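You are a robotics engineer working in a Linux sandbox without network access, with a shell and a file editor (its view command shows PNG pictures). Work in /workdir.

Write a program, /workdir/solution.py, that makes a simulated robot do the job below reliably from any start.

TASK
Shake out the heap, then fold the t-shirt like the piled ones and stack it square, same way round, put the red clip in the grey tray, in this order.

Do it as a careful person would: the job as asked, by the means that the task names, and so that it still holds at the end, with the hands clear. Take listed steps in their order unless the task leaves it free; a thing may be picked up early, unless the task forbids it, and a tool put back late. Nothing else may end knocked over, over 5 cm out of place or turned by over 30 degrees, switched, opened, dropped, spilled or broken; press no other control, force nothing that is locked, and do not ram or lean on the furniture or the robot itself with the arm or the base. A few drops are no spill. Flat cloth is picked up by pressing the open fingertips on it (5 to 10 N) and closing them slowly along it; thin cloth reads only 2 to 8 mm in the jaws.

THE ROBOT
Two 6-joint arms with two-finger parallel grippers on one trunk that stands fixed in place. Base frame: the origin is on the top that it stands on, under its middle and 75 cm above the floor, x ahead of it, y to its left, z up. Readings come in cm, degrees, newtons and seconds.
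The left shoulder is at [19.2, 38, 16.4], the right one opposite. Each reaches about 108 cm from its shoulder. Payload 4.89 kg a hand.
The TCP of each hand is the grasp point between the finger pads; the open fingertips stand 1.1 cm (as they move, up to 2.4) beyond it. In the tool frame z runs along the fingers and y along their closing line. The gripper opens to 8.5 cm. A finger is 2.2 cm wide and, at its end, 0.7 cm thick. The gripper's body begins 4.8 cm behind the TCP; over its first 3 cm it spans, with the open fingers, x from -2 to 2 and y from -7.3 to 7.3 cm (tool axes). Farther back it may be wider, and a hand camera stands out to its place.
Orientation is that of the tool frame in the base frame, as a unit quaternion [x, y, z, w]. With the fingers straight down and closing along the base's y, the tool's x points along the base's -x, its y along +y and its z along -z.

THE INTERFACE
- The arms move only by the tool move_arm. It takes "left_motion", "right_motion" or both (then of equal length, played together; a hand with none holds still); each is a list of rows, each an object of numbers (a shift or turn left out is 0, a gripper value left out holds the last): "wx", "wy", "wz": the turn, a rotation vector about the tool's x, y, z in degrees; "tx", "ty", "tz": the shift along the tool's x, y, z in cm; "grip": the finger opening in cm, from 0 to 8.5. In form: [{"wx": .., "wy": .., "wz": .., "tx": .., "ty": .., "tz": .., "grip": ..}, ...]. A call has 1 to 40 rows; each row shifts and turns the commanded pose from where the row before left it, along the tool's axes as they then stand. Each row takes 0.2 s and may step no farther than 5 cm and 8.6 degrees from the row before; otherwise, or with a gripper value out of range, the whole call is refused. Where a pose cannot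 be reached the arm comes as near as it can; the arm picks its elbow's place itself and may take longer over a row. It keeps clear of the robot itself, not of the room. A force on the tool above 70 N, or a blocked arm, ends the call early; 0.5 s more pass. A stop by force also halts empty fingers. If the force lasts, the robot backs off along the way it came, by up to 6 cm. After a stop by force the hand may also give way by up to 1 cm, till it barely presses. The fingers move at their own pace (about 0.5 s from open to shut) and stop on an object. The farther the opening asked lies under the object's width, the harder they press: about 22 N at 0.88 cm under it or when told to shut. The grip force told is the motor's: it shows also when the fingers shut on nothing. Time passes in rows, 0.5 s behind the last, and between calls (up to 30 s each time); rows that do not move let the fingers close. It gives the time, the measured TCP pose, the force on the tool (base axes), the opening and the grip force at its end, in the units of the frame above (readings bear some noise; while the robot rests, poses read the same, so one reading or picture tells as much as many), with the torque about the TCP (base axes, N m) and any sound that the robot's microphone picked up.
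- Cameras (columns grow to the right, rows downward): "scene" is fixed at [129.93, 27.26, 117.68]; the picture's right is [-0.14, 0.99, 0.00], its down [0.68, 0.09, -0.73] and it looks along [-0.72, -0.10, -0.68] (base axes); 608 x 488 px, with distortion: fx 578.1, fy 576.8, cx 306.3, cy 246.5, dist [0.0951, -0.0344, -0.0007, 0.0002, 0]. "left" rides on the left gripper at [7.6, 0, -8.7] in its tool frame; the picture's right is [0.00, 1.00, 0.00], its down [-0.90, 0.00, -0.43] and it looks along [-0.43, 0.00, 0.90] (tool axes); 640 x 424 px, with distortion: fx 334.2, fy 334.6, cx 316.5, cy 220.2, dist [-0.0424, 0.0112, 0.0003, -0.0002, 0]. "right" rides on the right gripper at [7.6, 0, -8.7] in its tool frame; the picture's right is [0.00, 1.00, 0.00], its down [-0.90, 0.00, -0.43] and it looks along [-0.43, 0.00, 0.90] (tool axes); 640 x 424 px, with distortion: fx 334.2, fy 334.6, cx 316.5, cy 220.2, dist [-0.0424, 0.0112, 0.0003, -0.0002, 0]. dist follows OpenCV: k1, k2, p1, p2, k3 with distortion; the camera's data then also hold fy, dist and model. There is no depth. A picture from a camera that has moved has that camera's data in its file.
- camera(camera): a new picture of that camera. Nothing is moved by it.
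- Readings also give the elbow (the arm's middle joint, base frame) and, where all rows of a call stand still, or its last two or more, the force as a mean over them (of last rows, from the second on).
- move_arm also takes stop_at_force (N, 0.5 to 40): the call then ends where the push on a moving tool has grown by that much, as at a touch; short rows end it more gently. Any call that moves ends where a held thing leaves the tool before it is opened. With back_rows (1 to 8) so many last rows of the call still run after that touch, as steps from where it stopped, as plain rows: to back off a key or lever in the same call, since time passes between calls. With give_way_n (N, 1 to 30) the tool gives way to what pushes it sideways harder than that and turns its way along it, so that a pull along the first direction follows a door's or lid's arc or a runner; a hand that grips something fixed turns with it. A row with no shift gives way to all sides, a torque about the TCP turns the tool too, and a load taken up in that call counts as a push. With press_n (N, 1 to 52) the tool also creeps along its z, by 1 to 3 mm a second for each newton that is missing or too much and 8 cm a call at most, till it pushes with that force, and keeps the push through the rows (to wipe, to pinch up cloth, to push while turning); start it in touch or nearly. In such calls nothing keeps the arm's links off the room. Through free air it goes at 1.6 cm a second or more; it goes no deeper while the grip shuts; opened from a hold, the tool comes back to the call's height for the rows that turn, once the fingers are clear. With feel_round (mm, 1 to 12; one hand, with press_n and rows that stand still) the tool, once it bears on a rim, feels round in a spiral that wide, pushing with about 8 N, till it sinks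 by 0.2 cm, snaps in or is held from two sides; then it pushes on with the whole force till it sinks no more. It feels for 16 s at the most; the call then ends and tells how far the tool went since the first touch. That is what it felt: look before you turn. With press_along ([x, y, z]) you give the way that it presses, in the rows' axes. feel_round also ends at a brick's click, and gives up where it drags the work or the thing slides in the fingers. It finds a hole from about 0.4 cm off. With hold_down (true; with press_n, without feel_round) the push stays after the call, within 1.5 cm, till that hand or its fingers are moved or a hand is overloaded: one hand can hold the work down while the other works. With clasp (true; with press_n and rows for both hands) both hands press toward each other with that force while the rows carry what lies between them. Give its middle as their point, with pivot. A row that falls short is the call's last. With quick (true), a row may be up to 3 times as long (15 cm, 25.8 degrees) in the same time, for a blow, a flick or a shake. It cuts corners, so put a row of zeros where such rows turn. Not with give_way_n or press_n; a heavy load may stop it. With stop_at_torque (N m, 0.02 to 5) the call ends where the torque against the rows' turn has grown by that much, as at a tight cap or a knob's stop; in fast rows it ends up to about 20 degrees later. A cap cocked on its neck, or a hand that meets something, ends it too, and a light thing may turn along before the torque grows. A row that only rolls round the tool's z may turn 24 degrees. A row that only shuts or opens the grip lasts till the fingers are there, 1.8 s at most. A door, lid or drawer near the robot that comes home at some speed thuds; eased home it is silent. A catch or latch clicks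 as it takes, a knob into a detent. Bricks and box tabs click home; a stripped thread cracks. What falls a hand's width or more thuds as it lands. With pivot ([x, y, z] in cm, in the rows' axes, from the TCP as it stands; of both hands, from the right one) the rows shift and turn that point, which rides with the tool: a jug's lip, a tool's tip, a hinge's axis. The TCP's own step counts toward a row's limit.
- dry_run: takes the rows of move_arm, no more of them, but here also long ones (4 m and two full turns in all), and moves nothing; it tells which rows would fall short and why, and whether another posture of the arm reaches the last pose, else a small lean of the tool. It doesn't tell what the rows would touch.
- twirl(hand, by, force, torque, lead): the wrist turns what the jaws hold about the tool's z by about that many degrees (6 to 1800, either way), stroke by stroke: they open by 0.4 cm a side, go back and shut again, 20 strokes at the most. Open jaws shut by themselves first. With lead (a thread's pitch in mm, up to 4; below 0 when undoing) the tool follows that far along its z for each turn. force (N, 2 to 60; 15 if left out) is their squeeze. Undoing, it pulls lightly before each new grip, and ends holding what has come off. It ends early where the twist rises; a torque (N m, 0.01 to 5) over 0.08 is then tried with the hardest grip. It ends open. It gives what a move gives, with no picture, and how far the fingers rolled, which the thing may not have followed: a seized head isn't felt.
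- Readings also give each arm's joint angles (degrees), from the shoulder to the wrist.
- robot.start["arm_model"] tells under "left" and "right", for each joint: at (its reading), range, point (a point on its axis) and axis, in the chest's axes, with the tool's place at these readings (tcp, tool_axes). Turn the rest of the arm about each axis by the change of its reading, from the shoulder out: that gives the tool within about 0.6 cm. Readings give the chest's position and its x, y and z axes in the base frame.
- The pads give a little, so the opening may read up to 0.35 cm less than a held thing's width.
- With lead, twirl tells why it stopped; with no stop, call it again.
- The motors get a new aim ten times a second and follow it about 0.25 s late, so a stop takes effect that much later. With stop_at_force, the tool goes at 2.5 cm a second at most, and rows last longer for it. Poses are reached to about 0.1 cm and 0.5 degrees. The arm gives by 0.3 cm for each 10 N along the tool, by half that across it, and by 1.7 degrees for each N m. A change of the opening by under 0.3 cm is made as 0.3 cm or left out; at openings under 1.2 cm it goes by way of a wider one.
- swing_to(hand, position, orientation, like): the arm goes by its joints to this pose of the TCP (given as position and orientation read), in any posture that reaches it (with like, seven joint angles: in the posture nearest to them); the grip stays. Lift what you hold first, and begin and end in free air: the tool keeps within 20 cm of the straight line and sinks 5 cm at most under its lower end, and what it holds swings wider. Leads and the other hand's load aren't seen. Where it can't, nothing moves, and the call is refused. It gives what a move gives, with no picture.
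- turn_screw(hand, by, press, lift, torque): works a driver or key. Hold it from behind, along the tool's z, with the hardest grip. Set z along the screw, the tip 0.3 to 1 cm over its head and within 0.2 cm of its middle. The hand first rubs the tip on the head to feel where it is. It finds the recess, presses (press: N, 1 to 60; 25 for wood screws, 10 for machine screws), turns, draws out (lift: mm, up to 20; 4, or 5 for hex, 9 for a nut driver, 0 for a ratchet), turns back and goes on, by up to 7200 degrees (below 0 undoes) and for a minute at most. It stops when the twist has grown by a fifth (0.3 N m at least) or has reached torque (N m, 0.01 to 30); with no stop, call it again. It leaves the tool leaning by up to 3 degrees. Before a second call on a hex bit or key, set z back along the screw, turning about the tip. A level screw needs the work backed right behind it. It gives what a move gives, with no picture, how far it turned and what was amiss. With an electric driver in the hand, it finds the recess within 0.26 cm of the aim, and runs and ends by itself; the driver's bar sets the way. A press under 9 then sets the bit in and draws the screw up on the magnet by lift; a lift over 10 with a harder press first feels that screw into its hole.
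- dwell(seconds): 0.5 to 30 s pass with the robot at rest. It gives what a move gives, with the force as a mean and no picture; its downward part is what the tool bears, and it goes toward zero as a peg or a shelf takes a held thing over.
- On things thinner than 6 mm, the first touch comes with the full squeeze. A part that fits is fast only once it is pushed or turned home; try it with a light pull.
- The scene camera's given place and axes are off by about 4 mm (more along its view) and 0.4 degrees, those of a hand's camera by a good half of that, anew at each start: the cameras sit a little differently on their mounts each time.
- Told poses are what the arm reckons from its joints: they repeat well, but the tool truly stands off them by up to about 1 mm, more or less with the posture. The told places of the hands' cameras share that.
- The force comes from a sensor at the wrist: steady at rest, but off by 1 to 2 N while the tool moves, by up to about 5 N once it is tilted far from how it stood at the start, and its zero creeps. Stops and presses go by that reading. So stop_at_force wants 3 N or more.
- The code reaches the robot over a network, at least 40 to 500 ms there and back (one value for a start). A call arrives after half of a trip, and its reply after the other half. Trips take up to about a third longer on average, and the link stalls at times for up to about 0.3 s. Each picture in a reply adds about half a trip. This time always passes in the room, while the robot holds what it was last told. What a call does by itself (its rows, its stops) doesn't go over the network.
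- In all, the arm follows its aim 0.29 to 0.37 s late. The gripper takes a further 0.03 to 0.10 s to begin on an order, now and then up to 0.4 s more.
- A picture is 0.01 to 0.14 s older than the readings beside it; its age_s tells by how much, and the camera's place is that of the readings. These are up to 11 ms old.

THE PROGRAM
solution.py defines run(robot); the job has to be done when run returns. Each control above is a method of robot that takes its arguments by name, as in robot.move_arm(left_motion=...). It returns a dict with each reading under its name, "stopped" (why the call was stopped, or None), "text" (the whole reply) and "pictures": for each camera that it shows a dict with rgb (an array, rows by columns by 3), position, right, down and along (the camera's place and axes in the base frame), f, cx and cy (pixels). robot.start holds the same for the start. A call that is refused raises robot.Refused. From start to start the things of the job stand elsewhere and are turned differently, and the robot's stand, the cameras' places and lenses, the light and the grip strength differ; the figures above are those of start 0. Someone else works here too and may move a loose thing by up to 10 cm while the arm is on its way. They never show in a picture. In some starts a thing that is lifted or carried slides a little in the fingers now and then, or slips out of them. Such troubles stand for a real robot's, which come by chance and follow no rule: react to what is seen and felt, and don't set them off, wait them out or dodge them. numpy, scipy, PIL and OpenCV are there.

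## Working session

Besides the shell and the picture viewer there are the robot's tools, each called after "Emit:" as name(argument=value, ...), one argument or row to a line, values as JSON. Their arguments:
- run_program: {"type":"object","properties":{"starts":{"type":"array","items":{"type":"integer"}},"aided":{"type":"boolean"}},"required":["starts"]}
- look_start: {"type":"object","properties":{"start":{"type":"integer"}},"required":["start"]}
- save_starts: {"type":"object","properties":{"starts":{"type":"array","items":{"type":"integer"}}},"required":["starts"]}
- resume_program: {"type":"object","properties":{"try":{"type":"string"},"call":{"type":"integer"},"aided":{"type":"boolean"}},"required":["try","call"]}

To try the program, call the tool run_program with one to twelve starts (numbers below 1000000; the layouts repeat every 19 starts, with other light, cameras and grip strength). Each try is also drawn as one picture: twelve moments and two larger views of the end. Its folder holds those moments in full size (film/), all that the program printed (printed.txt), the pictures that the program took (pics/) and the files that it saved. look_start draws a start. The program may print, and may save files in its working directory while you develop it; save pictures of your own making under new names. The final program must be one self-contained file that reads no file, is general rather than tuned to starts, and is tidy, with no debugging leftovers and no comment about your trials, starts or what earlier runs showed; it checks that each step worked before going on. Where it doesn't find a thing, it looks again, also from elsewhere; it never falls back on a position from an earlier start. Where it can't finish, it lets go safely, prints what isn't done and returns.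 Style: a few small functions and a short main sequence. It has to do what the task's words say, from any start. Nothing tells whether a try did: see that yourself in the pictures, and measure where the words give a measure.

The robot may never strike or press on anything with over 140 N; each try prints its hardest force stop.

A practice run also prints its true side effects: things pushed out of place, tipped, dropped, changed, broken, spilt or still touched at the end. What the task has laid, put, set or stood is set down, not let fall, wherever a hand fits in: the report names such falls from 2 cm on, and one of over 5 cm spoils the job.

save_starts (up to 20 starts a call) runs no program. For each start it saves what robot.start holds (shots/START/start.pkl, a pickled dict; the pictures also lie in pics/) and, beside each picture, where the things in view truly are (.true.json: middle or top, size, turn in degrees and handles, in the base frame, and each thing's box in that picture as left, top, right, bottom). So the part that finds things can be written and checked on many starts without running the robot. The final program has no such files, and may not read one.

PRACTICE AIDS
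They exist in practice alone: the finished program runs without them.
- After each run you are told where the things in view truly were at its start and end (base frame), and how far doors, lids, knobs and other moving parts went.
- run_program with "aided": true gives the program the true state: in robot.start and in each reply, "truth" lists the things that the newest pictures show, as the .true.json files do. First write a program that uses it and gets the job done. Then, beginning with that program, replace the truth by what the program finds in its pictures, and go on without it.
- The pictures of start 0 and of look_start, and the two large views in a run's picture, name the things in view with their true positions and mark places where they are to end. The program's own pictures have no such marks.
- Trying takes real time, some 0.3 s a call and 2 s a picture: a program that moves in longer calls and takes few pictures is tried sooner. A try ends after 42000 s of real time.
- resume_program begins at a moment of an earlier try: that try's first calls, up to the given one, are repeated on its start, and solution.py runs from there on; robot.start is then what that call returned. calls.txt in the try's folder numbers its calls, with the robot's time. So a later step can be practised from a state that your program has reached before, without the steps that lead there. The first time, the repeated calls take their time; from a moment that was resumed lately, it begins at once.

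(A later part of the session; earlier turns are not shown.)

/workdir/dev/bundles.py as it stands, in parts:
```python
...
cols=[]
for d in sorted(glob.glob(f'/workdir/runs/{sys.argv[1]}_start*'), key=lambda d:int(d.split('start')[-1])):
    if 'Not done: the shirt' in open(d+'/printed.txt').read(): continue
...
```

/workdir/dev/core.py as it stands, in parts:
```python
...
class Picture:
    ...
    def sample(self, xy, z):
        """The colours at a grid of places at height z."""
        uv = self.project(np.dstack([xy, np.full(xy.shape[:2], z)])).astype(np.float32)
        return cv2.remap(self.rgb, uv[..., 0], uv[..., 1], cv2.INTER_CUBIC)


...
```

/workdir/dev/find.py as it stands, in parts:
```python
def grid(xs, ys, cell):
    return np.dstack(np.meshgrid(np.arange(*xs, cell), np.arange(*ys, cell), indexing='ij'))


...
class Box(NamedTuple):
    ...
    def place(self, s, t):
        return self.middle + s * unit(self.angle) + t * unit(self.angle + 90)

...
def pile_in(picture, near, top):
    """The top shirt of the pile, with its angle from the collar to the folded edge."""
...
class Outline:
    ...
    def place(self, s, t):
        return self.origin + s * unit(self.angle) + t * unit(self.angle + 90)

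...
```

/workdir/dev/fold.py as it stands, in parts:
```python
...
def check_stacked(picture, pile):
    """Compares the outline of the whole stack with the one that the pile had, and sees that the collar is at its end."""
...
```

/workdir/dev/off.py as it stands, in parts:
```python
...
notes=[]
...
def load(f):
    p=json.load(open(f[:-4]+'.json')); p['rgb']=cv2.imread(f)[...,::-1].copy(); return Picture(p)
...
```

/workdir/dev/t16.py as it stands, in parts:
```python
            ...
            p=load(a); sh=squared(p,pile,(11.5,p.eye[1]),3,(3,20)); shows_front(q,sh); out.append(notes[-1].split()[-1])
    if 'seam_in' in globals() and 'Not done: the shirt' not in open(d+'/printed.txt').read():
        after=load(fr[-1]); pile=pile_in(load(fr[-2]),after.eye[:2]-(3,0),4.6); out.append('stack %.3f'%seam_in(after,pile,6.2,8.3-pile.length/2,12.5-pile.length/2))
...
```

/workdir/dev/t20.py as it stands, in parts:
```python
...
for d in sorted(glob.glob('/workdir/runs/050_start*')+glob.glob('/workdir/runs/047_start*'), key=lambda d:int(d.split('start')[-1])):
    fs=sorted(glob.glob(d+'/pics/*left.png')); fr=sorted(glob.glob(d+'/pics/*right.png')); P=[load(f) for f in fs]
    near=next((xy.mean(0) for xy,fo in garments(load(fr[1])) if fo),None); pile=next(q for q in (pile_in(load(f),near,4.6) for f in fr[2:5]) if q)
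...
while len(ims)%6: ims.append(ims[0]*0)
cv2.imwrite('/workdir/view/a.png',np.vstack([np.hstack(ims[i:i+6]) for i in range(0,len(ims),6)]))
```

Emit:
run_program(
  starts=[120,121,122,123,124,125,126,127,128,129,130,137],
)

```text
start 120: the program ran to its end; ended at 303 s after 142 calls; force stops 0; side effects: none; picture: runs/054_start120/film.png
truly, at the start (base frame, cm): teal t-shirt middle [26.1, 9.9, 3.7], its own corners (two of the hem, then the upper outer ends) [[34.1, 9.9, 0.2], [26.7, 8.7, 0.1], [21.2, 19.3, 0.1], [31.5, 1.7, 0.1]], the middle of its top edge [17.8, 11.2, 0.5], 19% lying open; red clip middle [33.3, 49.0, 1.6], turned -85.0 degrees; grey tray top [25.3, 45.0, 1.0], turned 90.0 degrees; washcloth middle [17.0, 59.8, 2.2], its own corners [[18.1, 64.6, 0.3], [10.9, 55.8, 0.3], [20.4, 57.7, 3.9], [26.3, 66.8, 0.3]], 28% lying open; clip tray middle [25.3, 45.0, 2.0], turned 90.0 degrees; returns board middle [30.5, 45.0, 0.3], turned 90.0 degrees; folded teal t-shirt middle [30.5, -30.1, 3.7], turned 84.0 degrees; folded teal t-shirt middle [30.7, -28.8, 1.6], turned 82.0 degrees
truly, at the end (base frame, cm): teal t-shirt middle [33.1, -29.8, 6.1], its own corners (two of the hem, then the upper outer ends) [[21.5, -34.0, 6.0], [22.3, -23.1, 6.9], [30.1, -27.6, 5.8], [27.9, -34.4, 6.2]], the middle of its top edge [22.9, -28.0, 6.3], 26% lying open; red clip middle [25.3, 44.7, 2.0], turned 8.0 degrees; grey tray top [25.3, 45.0, 1.0], turned 90.0 degrees; folded teal t-shirt middle [30.5, -30.1, 3.7], turned 84.0 degrees; folded teal t-shirt middle [30.7, -28.8, 1.6], turned 82.0 degrees; stock board middle [31.3, -29.7, 0.3], turned 83.0 degrees; returns board middle [30.5, 45.0, 0.3], turned 90.0 degrees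; clip tray middle [25.3, 45.0, 2.0], turned 90.0 degrees; left drawer of the table middle [30.2, -26.0, -9.5], slid to 0.0 (shut 0.0, open 31.0); right drawer of the table middle [30.2, 34.0, -9.5], slid to 0.0 (shut 0.0, open 31.0)
truly, parts that move: left drawer of the table slides from 0 (shut) to 310 (open) mm: 0 at the start, 0 to 0 on the way, 0 at the end; right drawer of the table slides from 0 (shut) to 310 (open) mm: 0 at the start, 0 to 0 on the way, 0 at the end; brown mailer left front ear turns from 90 (shut) to 0 (open) degrees: -0 at the start, -0 to -0 on the way, -0 at the end; brown mailer front wall turns from 90 (shut) to 0 (open) degrees: 0 at the start, 0 to 0 on the way, 0 at the end; brown mailer right front ear turns from 90 (shut) to 0 (open) degrees: -0 at the start, -0 to -0 on the way, -0 at the end

start 121: the program ran to its end; ended at 362 s after 150 calls; force stops 0; side effects: none; picture: runs/054_start121/film.png
truly, at the start (base frame, cm): teal t-shirt middle [26.1, 19.9, 3.7], its own corners (two of the hem, then the upper outer ends) [[34.1, 19.9, 0.2], [26.7, 18.7, 0.1], [21.2, 29.3, 0.1], [31.5, 11.7, 0.1]], the middle of its top edge [17.8, 21.2, 0.5], 19% lying open; red clip middle [34.0, 61.5, 1.4], turned 0.0 degrees; grey tray top [28.7, 50.3, 1.0], turned 93.0 degrees; washcloth middle [17.0, 69.8, 2.2], its own corners [[18.1, 74.6, 0.3], [10.9, 65.8, 0.3], [20.4, 67.7, 3.9], [26.3, 76.8, 0.3]], 28% lying open; clip tray middle [28.7, 50.3, 2.0], turned 93.0 degrees; returns board middle [32.0, 54.5, 0.3], turned 91.0 degrees; folded teal t-shirt middle [30.1, -18.5, 3.7], turned 80.0 degrees; folded teal t-shirt middle [30.4, -17.2, 1.6], turned 78.0 degrees; stock board middle [30.9,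 -18.1, 0.3], turned 79.0 degrees
truly, at the end (base frame, cm): teal t-shirt middle [31.8, -17.7, 6.2], its own corners (two of the hem, then the upper outer ends) [[21.2, -20.4, 5.5], [22.1, -11.0, 5.8], [29.7, -15.1, 5.3], [26.8, -19.8, 5.8]], the middle of its top edge [21.2, -14.2, 4.9], 26% lying open; red clip middle [28.5, 50.7, 2.0], turned 20.0 degrees; grey tray top [28.7, 50.3, 1.0], turned 93.0 degrees; folded teal t-shirt middle [30.1, -18.5, 3.7], turned 80.0 degrees; folded teal t-shirt middle [30.5, -17.2, 1.6], turned 78.0 degrees; stock board middle [30.9, -18.1, 0.3], turned 79.0 degrees; left drawer of the table middle [30.2, -16.0, -9.5], slid to 0.0 (shut 0.0, open 31.0); clip tray middle [28.7, 50.3, 2.0], turned 93.0 degrees; returns board middle [32.0, 54.5, 0.3], turned 91.0 degrees; right drawer of the table middle [30.2, 44.0, -9.5], slid to 0.0 (shut 0.0, open 31.0)
truly, parts that move: left drawer of the table slides from 0 (shut) to 310 (open) mm: 0 at the start, 0 to 0 on the way, 0 at the end; right drawer of the table slides from 0 (shut) to 310 (open) mm: 0 at the start, 0 to 0 on the way, 0 at the end; brown mailer left front ear turns from 90 (shut) to 0 (open) degrees: -0 at the start, -0 to -0 on the way, -0 at the end; brown mailer front wall turns from 90 (shut) to 0 (open) degrees: 0 at the start, 0 to 0 on the way, 0 at the end; brown mailer right front ear turns from 90 (shut) to 0 (open) degrees: -0 at the start, -0 to -0 on the way, -0 at the end
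This attempt at the clip failed: the clip was not gripped
This attempt at the clip failed: stopped in row 3 (left hand): the arm was blocked (hand on something outside); the commanded pose is now the measured one

start 122: the program ran to its end; ended at 268 s after 131 calls; force stops 0; side effects: none; picture: runs/054_start122/film.png
truly, at the start (base frame, cm): teal t-shirt middle [26.9, 20.1, 3.7], its own corners (two of the hem, then the upper outer ends) [[18.9, 20.1, 0.2], [26.3, 21.3, 0.1], [31.8, 10.7, 0.1], [21.5, 28.3, 0.1]], the middle of its top edge [35.2, 18.8, 0.5], 19% lying open; red clip middle [40.3, 61.9, 1.4], turned -10.0 degrees; grey tray top [30.1, 49.2, 1.0], turned 164.0 degrees; clip tray middle [30.1, 49.2, 2.0], turned 164.0 degrees; returns board middle [30.5, 55.0, 0.3], turned 90.0 degrees; folded teal t-shirt middle [28.5, -18.5, 3.7], turned 72.0 degrees; folded teal t-shirt middle [29.0, -17.9, 1.6], turned 70.0 degrees; stock board middle [29.3, -18.3, 0.3], turned 71.0 degrees
truly, at the end (base frame, cm): teal t-shirt middle [29.5, -18.6, 6.2], its own corners (two of the hem, then the upper outer ends) [[18.9, -21.0, 5.7], [21.3, -11.6, 5.6], [28.7, -15.4, 6.3], [25.7, -24.9, 6.3]], the middle of its top edge [19.4, -15.4, 5.2], 27% lying open; red clip middle [30.6, 49.4, 2.0], turned 18.0 degrees; grey tray top [30.1, 49.2, 1.0], turned 164.0 degrees; folded teal t-shirt middle [28.5, -18.5, 3.7], turned 72.0 degrees; folded teal t-shirt middle [29.0, -17.9, 1.6], turned 70.0 degrees; stock board middle [29.4, -18.3, 0.3], turned 71.0 degrees; clip tray middle [30.1, 49.2, 2.0], turned 164.0 degrees; left drawer of the table middle [30.2, -16.0, -9.5], slid to 0.0 (shut 0.0, open 31.0); returns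 board middle [30.5, 55.0, 0.3], turned 90.0 degrees; right drawer of the table middle [30.2, 44.0, -9.5], slid to 0.0 (shut 0.0, open 31.0)
truly, parts that move: left drawer of the table slides from 0 (shut) to 310 (open) mm: 0 at the start, 0 to 0 on the way, 0 at the end; right drawer of the table slides from 0 (shut) to 310 (open) mm: 0 at the start, 0 to 0 on the way, 0 at the end; brown mailer left front ear turns from 90 (shut) to 0 (open) degrees: -0 at the start, -0 to -0 on the way, -0 at the end; brown mailer front wall turns from 90 (shut) to 0 (open) degrees: 0 at the start, 0 to 0 on the way, 0 at the end; brown mailer right front ear turns from 90 (shut) to 0 (open) degrees: -0 at the start, -0 to -0 on the way, -0 at the end

start 123: the program ran to its end; ended at 503 s after 214 calls; force stops 0; side effects: none; picture: runs/054_start123/film.png
truly, at the start (base frame, cm): teal t-shirt middle [26.9, 10.1, 3.7], its own corners (two of the hem, then the upper outer ends) [[18.9, 10.1, 0.2], [26.3, 11.3, 0.1], [31.8, 0.7, 0.1], [21.5, 18.3, 0.1]], the middle of its top edge [35.2, 8.8, 0.5], 19% lying open; red clip middle [31.2, 51.6, 1.5], turned -27.0 degrees; grey tray top [26.9, 41.9, 1.0], turned -1.0 degrees; washcloth middle [17.0, 59.8, 2.2], its own corners [[18.1, 64.6, 0.3], [10.9, 55.8, 0.3], [20.4, 57.7, 3.9], [26.3, 66.8, 0.3]], 28% lying open; clip tray middle [26.9, 41.9, 2.0], turned -1.0 degrees; returns board middle [30.5, 45.0, 0.3], turned 90.0 degrees; folded teal t-shirt middle [29.6, -27.1, 3.7], turned 104.0 degrees; folded teal t-shirt middle [29.4, -26.9, 1.6], turned 101.0 degrees; stock board middle [30.2, -26.5, 0.3], turned 103.0 degrees
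truly, at the end (base frame, cm): teal t-shirt middle [31.2, -27.3, 6.3], its own corners (two of the hem, then the upper outer ends) [[23.7, -33.9, 5.2], [22.6, -26.2, 5.7], [28.0, -29.3, 6.0], [27.8, -32.7, 7.8]], the middle of its top edge [19.3, -30.3, 4.9], 29% lying open; red clip middle [27.2, 42.4, 2.0], turned 3.0 degrees; grey tray top [26.9, 41.9, 1.0], turned -1.0 degrees; folded teal t-shirt middle [29.6, -27.1, 3.7], turned 104.0 degrees; folded teal t-shirt middle [29.4, -26.9, 1.6], turned 101.0 degrees; stock board middle [30.2, -26.5, 0.3], turned 103.0 degrees; clip tray middle [26.9, 41.9, 2.0], turned -1.0 degrees; returns board middle [30.5, 45.0, 0.3], turned 90.0 degrees; left drawer of the table middle [30.2, -26.0, -9.5], slid to 0.0 (shut 0.0, open 31.0); right drawer of the table middle [30.2, 34.0, -9.5], slid to 0.0 (shut 0.0, open 31.0)
truly, parts that move: left drawer of the table slides from 0 (shut) to 310 (open) mm: 0 at the start, 0 to 0 on the way, 0 at the end; right drawer of the table slides from 0 (shut) to 310 (open) mm: 0 at the start, 0 to 0 on the way, 0 at the end; brown mailer left front ear turns from 90 (shut) to 0 (open) degrees: -0 at the start, -0 to -0 on the way, -0 at the end; brown mailer front wall turns from 90 (shut) to 0 (open) degrees: 0 at the start, 0 to 0 on the way, 0 at the end; brown mailer right front ear turns from 90 (shut) to 0 (open) degrees: -0 at the start, -0 to -0 on the way, -0 at the end
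This attempt at the shirt failed: the hem did not come to lie open

start 124: the program ran to its end; ended at 355 s after 158 calls; force stops 0; side effects: none; picture: runs/054_start124/film.png
truly, at the start (base frame, cm): teal t-shirt middle [26.9, 10.1, 3.7], its own corners (two of the hem, then the upper outer ends) [[18.9, 10.1, 0.2], [26.3, 11.3, 0.1], [31.8, 0.7, 0.1], [21.5, 18.3, 0.1]], the middle of its top edge [35.2, 8.8, 0.5], 19% lying open; red clip middle [33.1, 50.9, 1.6], turned 79.0 degrees; grey tray top [32.9, 39.8, 1.0], turned -22.0 degrees; washcloth middle [17.0, 59.8, 2.2], its own corners [[18.1, 64.6, 0.3], [10.9, 55.8, 0.3], [20.4, 57.7, 3.9], [26.3, 66.8, 0.3]], 28% lying open; returns board middle [29.6, 45.3, 0.3], turned 89.0 degrees; clip tray middle [32.9, 39.8, 2.0], turned -22.0 degrees
truly, at the end (base frame, cm): teal t-shirt middle [28.6, -30.1, 6.2], its own corners (two of the hem, then the upper outer ends) [[20.4, -37.9, 5.5], [20.8, -27.2, 7.4], [23.9, -31.2, 5.4], [22.1, -34.0, 6.5]], the middle of its top edge [18.5, -30.9, 4.9], 27% lying open; red clip middle [33.3, 39.9, 2.0], turned -4.0 degrees; grey tray top [32.9, 39.8, 1.0], turned -22.0 degrees; folded teal t-shirt middle [27.6, -30.4, 3.7], turned 95.0 degrees; folded teal t-shirt middle [27.4, -29.9, 1.6], turned 93.0 degrees; stock board middle [28.3, -29.9, 0.3], turned 94.0 degrees; clip tray middle [32.9, 39.8, 2.0], turned -22.0 degrees; returns board middle [29.6, 45.3, 0.3], turned 89.0 degrees; right drawer of the table middle [30.2, 34.0, -9.5], slid to 0.0 (shut 0.0, open 31.0)
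truly, parts that move: right drawer of the table slides from 0 (shut) to 310 (open) mm: 0 at the start, 0 to 0 on the way, 0 at the end; left drawer of the table slides from 0 (shut) to 310 (open) mm: 0 at the start, 0 to 0 on the way, 0 at the end; brown mailer front wall turns from 90 (shut) to 0 (open) degrees: 0 at the start, 0 to 0 on the way, 0 at the end; brown mailer right front ear turns from 90 (shut) to 0 (open) degrees: -0 at the start, -0 to -0 on the way, -0 at the end; brown mailer left front ear turns from 90 (shut) to 0 (open) degrees: -0 at the start, -0 to -0 on the way, -0 at the end

start 125: the program ran to its end; ended at 305 s after 129 calls; force stops 0; side effects: none; picture: runs/054_start125/film.png
truly, at the start (base frame, cm): teal t-shirt middle [26.9, 15.1, 3.7], its own corners (two of the hem, then the upper outer ends) [[18.9, 15.1, 0.2], [26.3, 16.3, 0.1], [31.8, 5.7, 0.1], [21.5, 23.3, 0.1]], the middle of its top edge [35.2, 13.8, 0.5], 19% lying open; red clip middle [42.3, 54.4, 1.4], turned -78.0 degrees; grey tray top [26.1, 47.3, 1.0], turned 100.0 degrees; washcloth middle [17.0, 64.8, 2.2], its own corners [[18.1, 69.6, 0.3], [10.9, 60.8, 0.3], [20.4, 62.7, 3.9], [26.3, 71.8, 0.3]], 28% lying open; folded teal t-shirt middle [29.8, -20.1, 3.7], turned 92.0 degrees; clip tray middle [26.1, 47.3, 2.0], turned 100.0 degrees; folded teal t-shirt middle [29.9, -19.4, 1.6], turned 90.0 degrees; stock board middle [30.5, -19.6, 0.3], turned 91.0 degrees; returns board middle [31.3, 48.3, 0.3], turned 100.0 degrees
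truly, at the end (base frame, cm): teal t-shirt middle [30.6, -19.8, 6.1], its own corners (two of the hem, then the upper outer ends) [[21.2, -25.4, 5.7], [20.6, -15.9, 5.9], [27.9, -23.3, 5.5], [25.7, -21.2, 6.1]], the middle of its top edge [20.2, -19.4, 4.9], 27% lying open; red clip middle [26.7, 48.1, 2.0], turned 16.0 degrees; grey tray top [26.2, 47.3, 1.0], turned 101.0 degrees; folded teal t-shirt middle [29.9, -20.1, 3.7], turned 92.0 degrees; folded teal t-shirt middle [29.9, -19.3, 1.6], turned 89.0 degrees; stock board middle [30.5, -19.6, 0.3], turned 91.0 degrees; clip tray middle [26.2, 47.3, 2.0], turned 101.0 degrees; returns board middle [31.3, 48.3, 0.3], turned 100.0 degrees; right drawer of the table middle [30.2, 39.0, -9.5], slid to 0.0 (shut 0.0, open 31.0)
truly, parts that move: right drawer of the table slides from 0 (shut) to 310 (open) mm: 0 at the start, 0 to 0 on the way, 0 at the end; left drawer of the table slides from 0 (shut) to 310 (open) mm: 0 at the start, 0 to 0 on the way, 0 at the end; brown mailer front wall turns from 90 (shut) to 0 (open) degrees: 0 at the start, 0 to 0 on the way, 0 at the end; brown mailer right front ear turns from 90 (shut) to 0 (open) degrees: -0 at the start, -0 to -0 on the way, -0 at the end; brown mailer left front ear turns from 90 (shut) to 0 (open) degrees: -0 at the start, -0 to -0 on the way, -0 at the end

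start 126: the program ran to its end; ended at 551 s after 259 calls; force stops 0; side effects: none; picture: runs/054_start126/film.png
truly, at the start (base frame, cm): teal t-shirt middle [26.9, 10.1, 3.7], its own corners (two of the hem, then the upper outer ends) [[18.9, 10.1, 0.2], [26.3, 11.3, 0.1], [31.8, 0.7, 0.1], [21.5, 18.3, 0.1]], the middle of its top edge [35.2, 8.8, 0.5], 19% lying open; red clip middle [31.6, 48.8, 1.6], turned 83.0 degrees; grey tray top [21.4, 43.1, 1.0], turned 96.0 degrees; washcloth middle [17.0, 59.8, 2.2], its own corners [[18.1, 64.6, 0.3], [10.9, 55.8, 0.3], [20.4, 57.7, 3.9], [26.3, 66.8, 0.3]], 28% lying open; clip tray middle [21.4, 43.1, 2.0], turned 96.0 degrees; returns board middle [26.6, 43.7, 0.3], turned 96.0 degrees; folded teal t-shirt middle [30.7, -27.5, 3.7], turned 108.0 degrees; folded teal t-shirt middle [30.4, -27.0, 1.6], turned 106.0 degrees; stock board middle [31.2, -26.8, 0.3], turned 107.0 degrees
truly, at the end (base frame, cm): teal t-shirt middle [33.9, -26.4, 6.1], its own corners (two of the hem, then the upper outer ends) [[25.4, -36.1, 6.2], [22.9, -27.1, 6.0], [28.7, -25.6, 5.8], [31.3, -31.7, 6.1]], the middle of its top edge [24.5, -30.2, 5.3], 26% lying open; red clip middle [21.3, 43.2, 2.0], turned 5.0 degrees; grey tray top [21.4, 43.2, 1.0], turned 96.0 degrees; folded teal t-shirt middle [30.7, -27.5, 3.7], turned 108.0 degrees; folded teal t-shirt middle [30.4, -27.0, 1.6], turned 106.0 degrees; stock board middle [31.2, -26.8, 0.3], turned 107.0 degrees; returns board middle [26.6, 43.7, 0.3], turned 96.0 degrees; clip tray middle [21.4, 43.2, 2.0], turned 96.0 degrees; left drawer of the table middle [30.2, -26.0, -9.5], slid to 0.0 (shut 0.0, open 31.0); right drawer of the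 table middle [30.2, 34.0, -9.5], slid to 0.0 (shut 0.0, open 31.0)
truly, parts that move: left drawer of the table slides from 0 (shut) to 310 (open) mm: 0 at the start, 0 to 0 on the way, 0 at the end; right drawer of the table slides from 0 (shut) to 310 (open) mm: 0 at the start, 0 to 0 on the way, 0 at the end; brown mailer left front ear turns from 90 (shut) to 0 (open) degrees: -0 at the start, -0 to -0 on the way, -0 at the end; brown mailer front wall turns from 90 (shut) to 0 (open) degrees: 0 at the start, 0 to 0 on the way, 0 at the end; brown mailer right front ear turns from 90 (shut) to 0 (open) degrees: -0 at the start, -0 to -0 on the way, -0 at the end
This attempt at the shirt failed: the shirt does not lie square on the pile

start 127: the program ran to its end; ended at 319 s after 144 calls; force stops 0; side effects: none; picture: runs/054_start127/film.png
truly, at the start (base frame, cm): teal t-shirt middle [26.9, 20.1, 3.7], its own corners (two of the hem, then the upper outer ends) [[18.9, 20.1, 0.2], [26.3, 21.3, 0.1], [31.8, 10.7, 0.1], [21.5, 28.3, 0.1]], the middle of its top edge [35.2, 18.8, 0.5], 19% lying open; red clip middle [38.5, 54.8, 1.6], turned -153.0 degrees; grey tray top [30.2, 43.8, 0.9], turned 87.0 degrees; washcloth middle [17.0, 69.8, 2.2], its own corners [[18.1, 74.6, 0.3], [10.9, 65.8, 0.3], [20.4, 67.7, 3.9], [26.3, 76.8, 0.3]], 28% lying open; returns board middle [29.0, 51.8, 0.3], turned 100.0 degrees; clip tray middle [30.2, 43.7, 1.8], turned 87.0 degrees; folded teal t-shirt middle [32.6, -18.6, 3.7], turned 96.0 degrees; folded teal t-shirt middle [32.4, -18.1, 1.6], turned 94.0 degrees
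truly, at the end (base frame, cm): teal t-shirt middle [33.8, -18.5, 6.2], its own corners (two of the hem, then the upper outer ends) [[24.3, -24.2, 5.5], [23.3, -15.3, 5.4], [29.0, -15.9, 6.8], [28.0, -20.8, 6.7]], the middle of its top edge [23.4, -19.6, 4.9], 26% lying open; red clip middle [30.7, 44.3, 1.9], turned -176.0 degrees; grey tray top [30.2, 43.8, 0.9], turned 87.0 degrees; folded teal t-shirt middle [32.6, -18.6, 3.7], turned 96.0 degrees; folded teal t-shirt middle [32.4, -18.1, 1.6], turned 94.0 degrees; stock board middle [33.3, -18.0, 0.3], turned 95.0 degrees; clip tray middle [30.2, 43.7, 1.8], turned 87.0 degrees; returns board middle [29.0, 51.8, 0.3], turned 100.0 degrees; right drawer of the table middle [30.2, 44.0, -9.5], slid to 0.0 (shut 0.0, open 31.0)
truly, parts that move: right drawer of the table slides from 0 (shut) to 310 (open) mm: 0 at the start, 0 to 0 on the way, 0 at the end; left drawer of the table slides from 0 (shut) to 310 (open) mm: 0 at the start, 0 to 0 on the way, 0 at the end; brown mailer front wall turns from 90 (shut) to 0 (open) degrees: 0 at the start, 0 to 0 on the way, 0 at the end; brown mailer left front ear turns from 90 (shut) to 0 (open) degrees: -0 at the start, -0 to -0 on the way, -0 at the end

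start 128: the program ran to its end; ended at 304 s after 131 calls; force stops 0; side effects: none; picture: runs/054_start128/film.png
truly, at the start (base frame, cm): teal t-shirt middle [26.9, 20.1, 3.7], its own corners (two of the hem, then the upper outer ends) [[18.9, 20.1, 0.2], [26.3, 21.3, 0.1], [31.8, 10.7, 0.1], [21.5, 28.3, 0.1]], the middle of its top edge [35.2, 18.8, 0.5], 19% lying open; red clip middle [39.2, 52.7, 1.6], turned 142.0 degrees; grey tray top [25.5, 53.9, 1.0], turned 90.0 degrees; washcloth middle [17.0, 69.8, 2.2], its own corners [[18.1, 74.6, 0.3], [10.9, 65.8, 0.3], [20.4, 67.7, 3.9], [26.3, 76.8, 0.3]], 28% lying open; clip tray middle [25.5, 53.9, 2.0], turned 90.0 degrees; returns board middle [30.7, 53.9, 0.3], turned 90.0 degrees; folded teal t-shirt middle [27.7, -15.3, 3.7], turned 64.0 degrees; folded teal t-shirt middle [28.3, -15.1, 1.6], turned 62.0 degrees; stock board middle [28.6, -15.2, 0.3], turned 63.0 degrees
truly, at the end (base frame, cm): teal t-shirt middle [29.5, -15.8, 6.2], its own corners (two of the hem, then the upper outer ends) [[17.4, -16.6, 5.7], [22.1, -6.4, 5.7], [29.2, -10.8, 6.0], [23.6, -18.8, 6.6]], the middle of its top edge [20.2, -11.9, 5.1], 27% lying open; red clip middle [26.1, 53.8, 2.0], turned -150.0 degrees; grey tray top [25.5, 53.9, 1.0], turned 90.0 degrees; folded teal t-shirt middle [27.7, -15.3, 3.7], turned 64.0 degrees; folded teal t-shirt middle [28.3, -15.1, 1.6], turned 62.0 degrees; stock board middle [28.6, -15.2, 0.3], turned 63.0 degrees; left drawer of the table middle [30.2, -16.0, -9.5], slid to 0.0 (shut 0.0, open 31.0); returns board middle [30.7, 53.9, 0.3], turned 90.0 degrees; clip tray middle [25.5, 53.9, 2.0], turned 90.0 degrees; right drawer of the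 table middle [30.2, 44.0, -9.5], slid to 0.0 (shut 0.0, open 31.0)
truly, parts that move: left drawer of the table slides from 0 (shut) to 310 (open) mm: 0 at the start, 0 to 0 on the way, 0 at the end; right drawer of the table slides from 0 (shut) to 310 (open) mm: 0 at the start, 0 to 0 on the way, 0 at the end; brown mailer left front ear turns from 90 (shut) to 0 (open) degrees: -0 at the start, -0 to -0 on the way, -0 at the end; brown mailer front wall turns from 90 (shut) to 0 (open) degrees: 0 at the start, 0 to 0 on the way, 0 at the end; brown mailer right front ear turns from 90 (shut) to 0 (open) degrees: -0 at the start, -0 to -0 on the way, -0 at the end

start 129: the program ran to its end; ended at 383 s after 156 calls; force stops 0; side effects: none; picture: runs/054_start129/film.png
truly, at the start (base frame, cm): teal t-shirt middle [26.1, 9.9, 3.7], its own corners (two of the hem, then the upper outer ends) [[34.1, 9.9, 0.2], [26.7, 8.7, 0.1], [21.2, 19.3, 0.1], [31.5, 1.7, 0.1]], the middle of its top edge [17.8, 11.2, 0.5], 19% lying open; red clip middle [38.9, 48.6, 1.6], turned 111.0 degrees; grey tray top [24.5, 44.7, 1.0], turned 85.0 degrees; returns board middle [29.7, 44.2, 0.3], turned 85.0 degrees; clip tray middle [24.5, 44.7, 2.0], turned 85.0 degrees; washcloth middle [17.0, 59.8, 2.2], its own corners [[18.1, 64.6, 0.3], [10.9, 55.8, 0.3], [20.4, 57.7, 3.9], [26.3, 66.8, 0.3]], 28% lying open
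truly, at the end (base frame, cm): teal t-shirt middle [30.9, -29.8, 6.2], its own corners (two of the hem, then the upper outer ends) [[23.2, -37.1, 5.8], [22.8, -26.5, 6.1], [26.5, -27.9, 6.9], [25.8, -34.6, 6.0]], the middle of its top edge [20.0, -29.2, 4.9], 29% lying open; red clip middle [24.9, 45.1, 2.0], turned -171.0 degrees; grey tray top [24.6, 44.7, 1.0], turned 85.0 degrees; folded teal t-shirt middle [30.0, -30.5, 3.7], turned 92.0 degrees; folded teal t-shirt middle [30.1, -29.7, 1.6], turned 90.0 degrees; stock board middle [30.7, -29.9, 0.3], turned 91.0 degrees; returns board middle [29.7, 44.2, 0.3], turned 85.0 degrees; clip tray middle [24.6, 44.7, 2.0], turned 85.0 degrees; left drawer of the table middle [30.2, -26.0, -9.5], slid to 0.0 (shut 0.0, open 31.0); right drawer of the table middle [30.2, 34.0, -9.5], slid to 0.0 (shut 0.0, open 31.0)
truly, parts that move: left drawer of the table slides from 0 (shut) to 310 (open) mm: 0 at the start, 0 to 0 on the way, 0 at the end; right drawer of the table slides from 0 (shut) to 310 (open) mm: 0 at the start, 0 to 0 on the way, 0 at the end; brown mailer left front ear turns from 90 (shut) to 0 (open) degrees: -0 at the start, -0 to -0 on the way, -0 at the end; brown mailer front wall turns from 90 (shut) to 0 (open) degrees: 0 at the start, 0 to 0 on the way, 0 at the end; brown mailer right front ear turns from 90 (shut) to 0 (open) degrees: -0 at the start, -0 to -0 on the way, -0 at the end

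start 130: the program ran to its end; ended at 270 s after 133 calls; force stops 0; side effects: none; picture: runs/054_start130/film.png
truly, at the start (base frame, cm): teal t-shirt middle [26.9, 10.1, 3.7], its own corners (two of the hem, then the upper outer ends) [[18.9, 10.1, 0.2], [26.3, 11.3, 0.1], [31.8, 0.7, 0.1], [21.5, 18.3, 0.1]], the middle of its top edge [35.2, 8.8, 0.5], 19% lying open; red clip middle [36.9, 51.6, 1.5], turned -24.0 degrees; grey tray top [26.9, 43.7, 1.0], turned -94.0 degrees; returns board middle [30.5, 45.0, 0.3], turned 90.0 degrees; washcloth middle [17.0, 59.8, 2.2], its own corners [[18.1, 64.6, 0.3], [10.9, 55.8, 0.3], [20.4, 57.7, 3.9], [26.3, 66.8, 0.3]], 28% lying open; clip tray middle [26.9, 43.7, 2.0], turned -94.0 degrees
truly, at the end (base frame, cm): teal t-shirt middle [35.6, -28.8, 6.2], its own corners (two of the hem, then the upper outer ends) [[28.0, -34.6, 6.9], [25.7, -23.2, 5.1], [32.4, -31.2, 5.5], [32.2, -26.7, 6.2]], the middle of its top edge [25.1, -31.5, 5.1], 27% lying open; red clip middle [27.0, 43.9, 2.0], turned 5.0 degrees; grey tray top [26.9, 43.7, 1.0], turned -94.0 degrees; folded teal t-shirt middle [33.3, -28.4, 3.7], turned 92.0 degrees; folded teal t-shirt middle [33.3, -27.7, 1.6], turned 90.0 degrees; stock board middle [34.0, -27.9, 0.3], turned 91.0 degrees; clip tray middle [26.9, 43.7, 2.0], turned -94.0 degrees; returns board middle [30.5, 45.0, 0.3], turned 90.0 degrees; right drawer of the table middle [30.2, 34.0, -9.5], slid to 0.0 (shut 0.0, open 31.0)
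truly, parts that move: right drawer of the table slides from 0 (shut) to 310 (open) mm: 0 at the start, 0 to 0 on the way, 0 at the end; left drawer of the table slides from 0 (shut) to 310 (open) mm: 0 at the start, 0 to 0 on the way, 0 at the end; brown mailer front wall turns from 90 (shut) to 0 (open) degrees: 0 at the start, 0 to 0 on the way, 0 at the end; brown mailer right front ear turns from 90 (shut) to 0 (open) degrees: -0 at the start, -0 to -0 on the way, -0 at the end; brown mailer left front ear turns from 90 (shut) to 0 (open) degrees: -0 at the start, -0 to -0 on the way, -0 at the end

start 137: the program ran to its end; ended at 607 s after 285 calls; force stops 0; side effects: none; picture: runs/054_start137/film.png
truly, at the start (base frame, cm): teal t-shirt middle [37.8, 67.1, 3.7], its own corners (two of the hem, then the upper outer ends) [[37.3, 75.0, 0.2], [38.9, 67.8, 0.1], [28.8, 61.6, 0.1], [45.7, 73.1, 0.2]], the middle of its top edge [37.1, 58.7, 0.5], 19% lying open; red clip middle [36.5, 50.5, 1.6], turned 0.0 degrees; grey tray top [24.8, 44.6, 1.0], turned -17.0 degrees; returns board middle [27.0, 47.2, 0.3], turned 101.0 degrees; clip tray middle [24.8, 44.6, 2.0], turned -17.0 degrees; folded teal t-shirt middle [26.3, -20.9, 3.7], turned 103.0 degrees; folded teal t-shirt middle [26.1, -20.7, 1.6], turned 101.0 degrees; stock board middle [26.9, -20.3, 0.3], turned 102.0 degrees; washcloth middle [12.0, 64.8, 2.2], its own corners [[13.1, 69.6, 0.3], [5.9, 60.8, 0.3], [15.4, 62.7, 3.9], [21.3, 71.8, 0.3]], 28% lying open
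truly, at the end (base frame, cm): teal t-shirt middle [27.3, -20.2, 6.1], its own corners (two of the hem, then the upper outer ends) [[20.7, -27.4, 7.6], [17.5, -17.0, 5.6], [22.8, -23.1, 5.3], [22.5, -19.5, 6.1]], the middle of its top edge [15.9, -24.2, 4.9], 29% lying open; red clip middle [24.7, 44.9, 2.0], turned 8.0 degrees; grey tray top [24.8, 44.6, 1.0], turned -17.0 degrees; folded teal t-shirt middle [26.3, -20.9, 3.7], turned 103.0 degrees; folded teal t-shirt middle [26.1, -20.7, 1.6], turned 101.0 degrees; stock board middle [26.9, -20.3, 0.3], turned 102.0 degrees; clip tray middle [24.8, 44.6, 2.0], turned -17.0 degrees; returns board middle [27.0, 47.2, 0.3], turned 101.0 degrees; left drawer of the table middle [25.2, -21.0, -9.5], slid to 0.0 (shut 0.0, open 31.0); right drawer of the table middle [25.2, 39.0, -9.5], slid to 0.0 (shut 0.0, open 31.0)
truly, parts that move: left drawer of the table slides from 0 (shut) to 310 (open) mm: 0 at the start, 0 to 0 on the way, 0 at the end; right drawer of the table slides from 0 (shut) to 310 (open) mm: 0 at the start, 0 to 0 on the way, 0 at the end; brown mailer left front ear turns from 90 (shut) to 0 (open) degrees: -0 at the start, -0 to -0 on the way, -0 at the end; brown mailer front wall turns from 90 (shut) to 0 (open) degrees: 0 at the start, 0 to 0 on the way, 0 at the end; brown mailer right front ear turns from 90 (shut) to 0 (open) degrees: -0 at the start, -0 to -0 on the way, -0 at the end
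This attempt at the shirt failed: the shirt does not lie square on the pile
```

```bash
cd /workdir; cd dev; cat > t22.py <<'E'
exec(open('sim.py').read())
ims=[]
for d in sorted(glob.glob(f'/workdir/runs/{sys.argv[1]}_start*'), key=lambda d:int(d.split('start')[-1])):
    if 'Not done: the shirt' in open(d+'/printed.txt').read(): continue
    fr=sorted(glob.glob(d+'/pics/*right.png')); before,after=load(fr[-2]),load(fr[-1])
    pile=pile_in(before,after.eye[:2]-(3,0),4.6)
    try: check_stacked(after,pile)
    except Trouble as e: print(e)
    print(d.split('start')[-1],'pile %.1f x %.1f'%(pile.length,pile.width),*notes[-2:])
    c=0.1; st=grid((-15,15),(-14,14),c); im=after.sample(pile.place(st[...,:1],st[...,1:]),5.8)[...,::-1].astype(float); im=np.clip(im*150/np.median(im[80:-80,80:-80,1]),0,255).astype(np.uint8).copy()
    for (L,W),col in (((22.9,18.9),(0,0,255)),): cv2.rectangle(im,(int((14-W/2)/c),int((15-L/2)/c)),(int((14+W/2)/c),int((15+L/2)/c)),col,1)
    cv2.putText(im,d.split('start')[-1],(3,14),0,0.5,(0,0,160),1); ims.append(im)
while len(ims)%6: ims.append(ims[0]*0)
cv2.imwrite('/workdir/view/a.png',np.vstack([np.hstack(ims[i:i+6]) for i in range(0,len(ims),6)]))
E
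python3 t22.py 054
```

```text
120 pile 21.6 x 17.5 beyond [-0.4  1.5  0.1  0.9] seam 0.015
121 pile 21.8 x 17.6 beyond [ 0.4  0.5 -0.   1. ] seam 0.011
122 pile 21.7 x 17.6 beyond [ 0.5 -0.1  0.9  0.9] seam 0.011
123 pile 22.3 x 18.0 beyond [1.6 0.5 2.1 0.7] seam 0.014
124 pile 21.7 x 17.6 beyond [0.3 0.5 1.5 0.8] seam 0.014
125 pile 21.9 x 17.7 beyond [0.4 0.2 0.6 1.3] seam 0.014
126 pile 21.9 x 17.7 beyond [-0.4  2.2  1.2  0.4] seam 0.017
127 pile 21.6 x 17.4 beyond [0.  0.4 0.8 0. ] seam 0.013
128 pile 21.8 x 17.8 beyond [-0.4  1.1  0.4  1.3] seam 0.012
129 pile 22.0 x 17.7 beyond [1.6 0.5 1.5 1.2] seam 0.014
130 pile 22.0 x 17.7 beyond [-0.   1.6  1.8  0.2] seam 0.017
137 pile 21.9 x 17.7 beyond [1.7 0.5 1.5 1.8] seam 0.01
```

View /workdir/view/a.png

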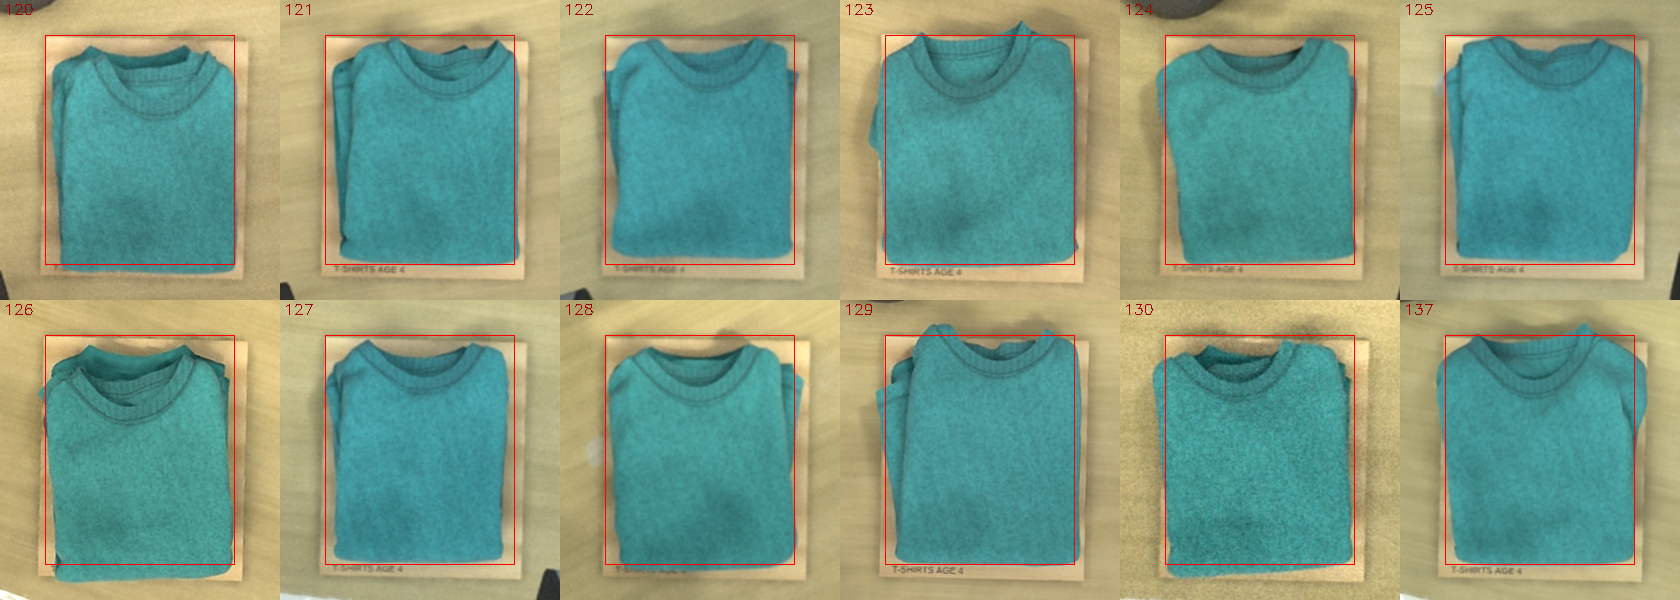

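```bash
cd /workdir && ls -la solution.py && md5sum solution.py && wc -l solution.py && python3 -m py_compile solution.py && echo compiled && ls -d */ | head -30 && grep -nE "open\(|pickle|truth|imwrite|np\.load|np\.save|\.json" solution.py | head; find . -name "solution.py" -newer /dev/null 2>/dev/null | head -20
```

```text
-rw-r--r-- 1 agent agent 53557 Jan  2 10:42 solution.py
3edc701357213f33393e61d28a607cbe  solution.py
1118 solution.py
compiled
__pycache__/
bak/
dev/
pics/
runs/
shots/
start0/
view/
./solution.py
./runs/007_start1/solution.py
./runs/047_start99/solution.py
./runs/050_start115/solution.py
./runs/038_start66/solution.py
./runs/049_start101/solution.py
./runs/024_start5/solution.py
./runs/035_start41/solution.py
./runs/010_start5/solution.py
./runs/054_start126/solution.py
./runs/035_start46/solution.py
./runs/046_start67/solution.py
./runs/050_start110/solution.py
./runs/047_start105/solution.py
./runs/030_start30/solution.py
./runs/033_start4/solution.py
./runs/054_start129/solution.py
./runs/014_start5/solution.py
./runs/034_start5/solution.py
./runs/022_start5/solution.py
```

```bash
cd /workdir && cat dev/final.sh; ls -dt tries/* runs/* 2>/dev/null | head -20; grep -nE "#" solution.py | head -80
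```

```text
#!/bin/bash
# the tidy program: no logging
cd /workdir/dev; cat core.py find.py survey.py grip.py spread.py fold.py clip.py main.py | grep -vE '^\s*say\(' | sed 's/Arms(Logged(robot))/Arms(robot)/' | python3 -c "
import sys,re; print(re.sub(r'\n{4,}', '\n\n\n', sys.stdin.read()).rstrip())" > /workdir/solution.py
python3 -m pyflakes /workdir/solution.py; python3 -m py_compile /workdir/solution.py; wc /workdir/solution.py; grep -n "say\|Logged" /workdir/solution.py
runs/054_start137
runs/054_start126
runs/054_start123
runs/054_start129
runs/054_start124
runs/054_start127
runs/054_start121
runs/054_start128
runs/054_start125
runs/054_start120
runs/054_start130
runs/054_start122
runs/053_start108
runs/052_start118
runs/051_start108
runs/050_start108
runs/050_start118
runs/050_start107
runs/050_start109
runs/050_start115
19:TIP = 2.47                      # shut fingertips beyond the TCP
20:EYE = np.array([7.6, 0, -8.7])  # hand camera in the tool frame
21:EYE_TILT = 25.5                 # between its view and the fingers
22:HEM_X = 11.0                    # where the hem of the spread shirt lies
23:NEAREST = 13.2                  # x of the nearest pinch in front of the camera pole
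24:LENGTH, WIDTH = 43.2, 31.4      # of the shirt's body as it lies
25:SHOULDERS = 38.6                # from its hem to the outer ends of its shoulders
26:ATTEMPTS = 15                   # at the shirt, each from the heap on
45:# ---------------------------------------------------------------- arms
202:# ---------------------------------------------------------------- pictures
452:# ---------------------------------------------------------------- the work place
455:    edge: float           # x of the table's front edge
457:    others: list          # the tray and the clip
458:    lane: Box = None      # from the middle of the spread shirt's hem toward its collar
459:    middle: float = None  # y of the free part of the table
534:# ---------------------------------------------------------------- taking and laying cloth
626:# ---------------------------------------------------------------- shaking out
865:# ---------------------------------------------------------------- folding and stacking
874:    with suppress(Trouble):  # the arms may stop short of each other once the cloth is free
990:# ---------------------------------------------------------------- the clip
1072:# ---------------------------------------------------------------- the job
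```

```bash
cd /workdir && md5sum solution.py runs/054_start*/solution.py | awk '{print $1}' | sort | uniq -c; for d in runs/054_start*; do echo "== $d"; cat $d/printed.txt | head -8; done
```

```text
     13 3edc701357213f33393e61d28a607cbe
== runs/054_start120
== runs/054_start121
This attempt at the clip failed: the clip was not gripped
This attempt at the clip failed: stopped in row 3 (left hand): the arm was blocked (hand on something outside); the commanded pose is now the measured one
== runs/054_start122
== runs/054_start123
This attempt at the shirt failed: the hem did not come to lie open
== runs/054_start124
== runs/054_start125
== runs/054_start126
This attempt at the shirt failed: the shirt does not lie square on the pile
== runs/054_start127
== runs/054_start128
== runs/054_start129
== runs/054_start130
== runs/054_start137
This attempt at the shirt failed: the shirt does not lie square on the pile
```

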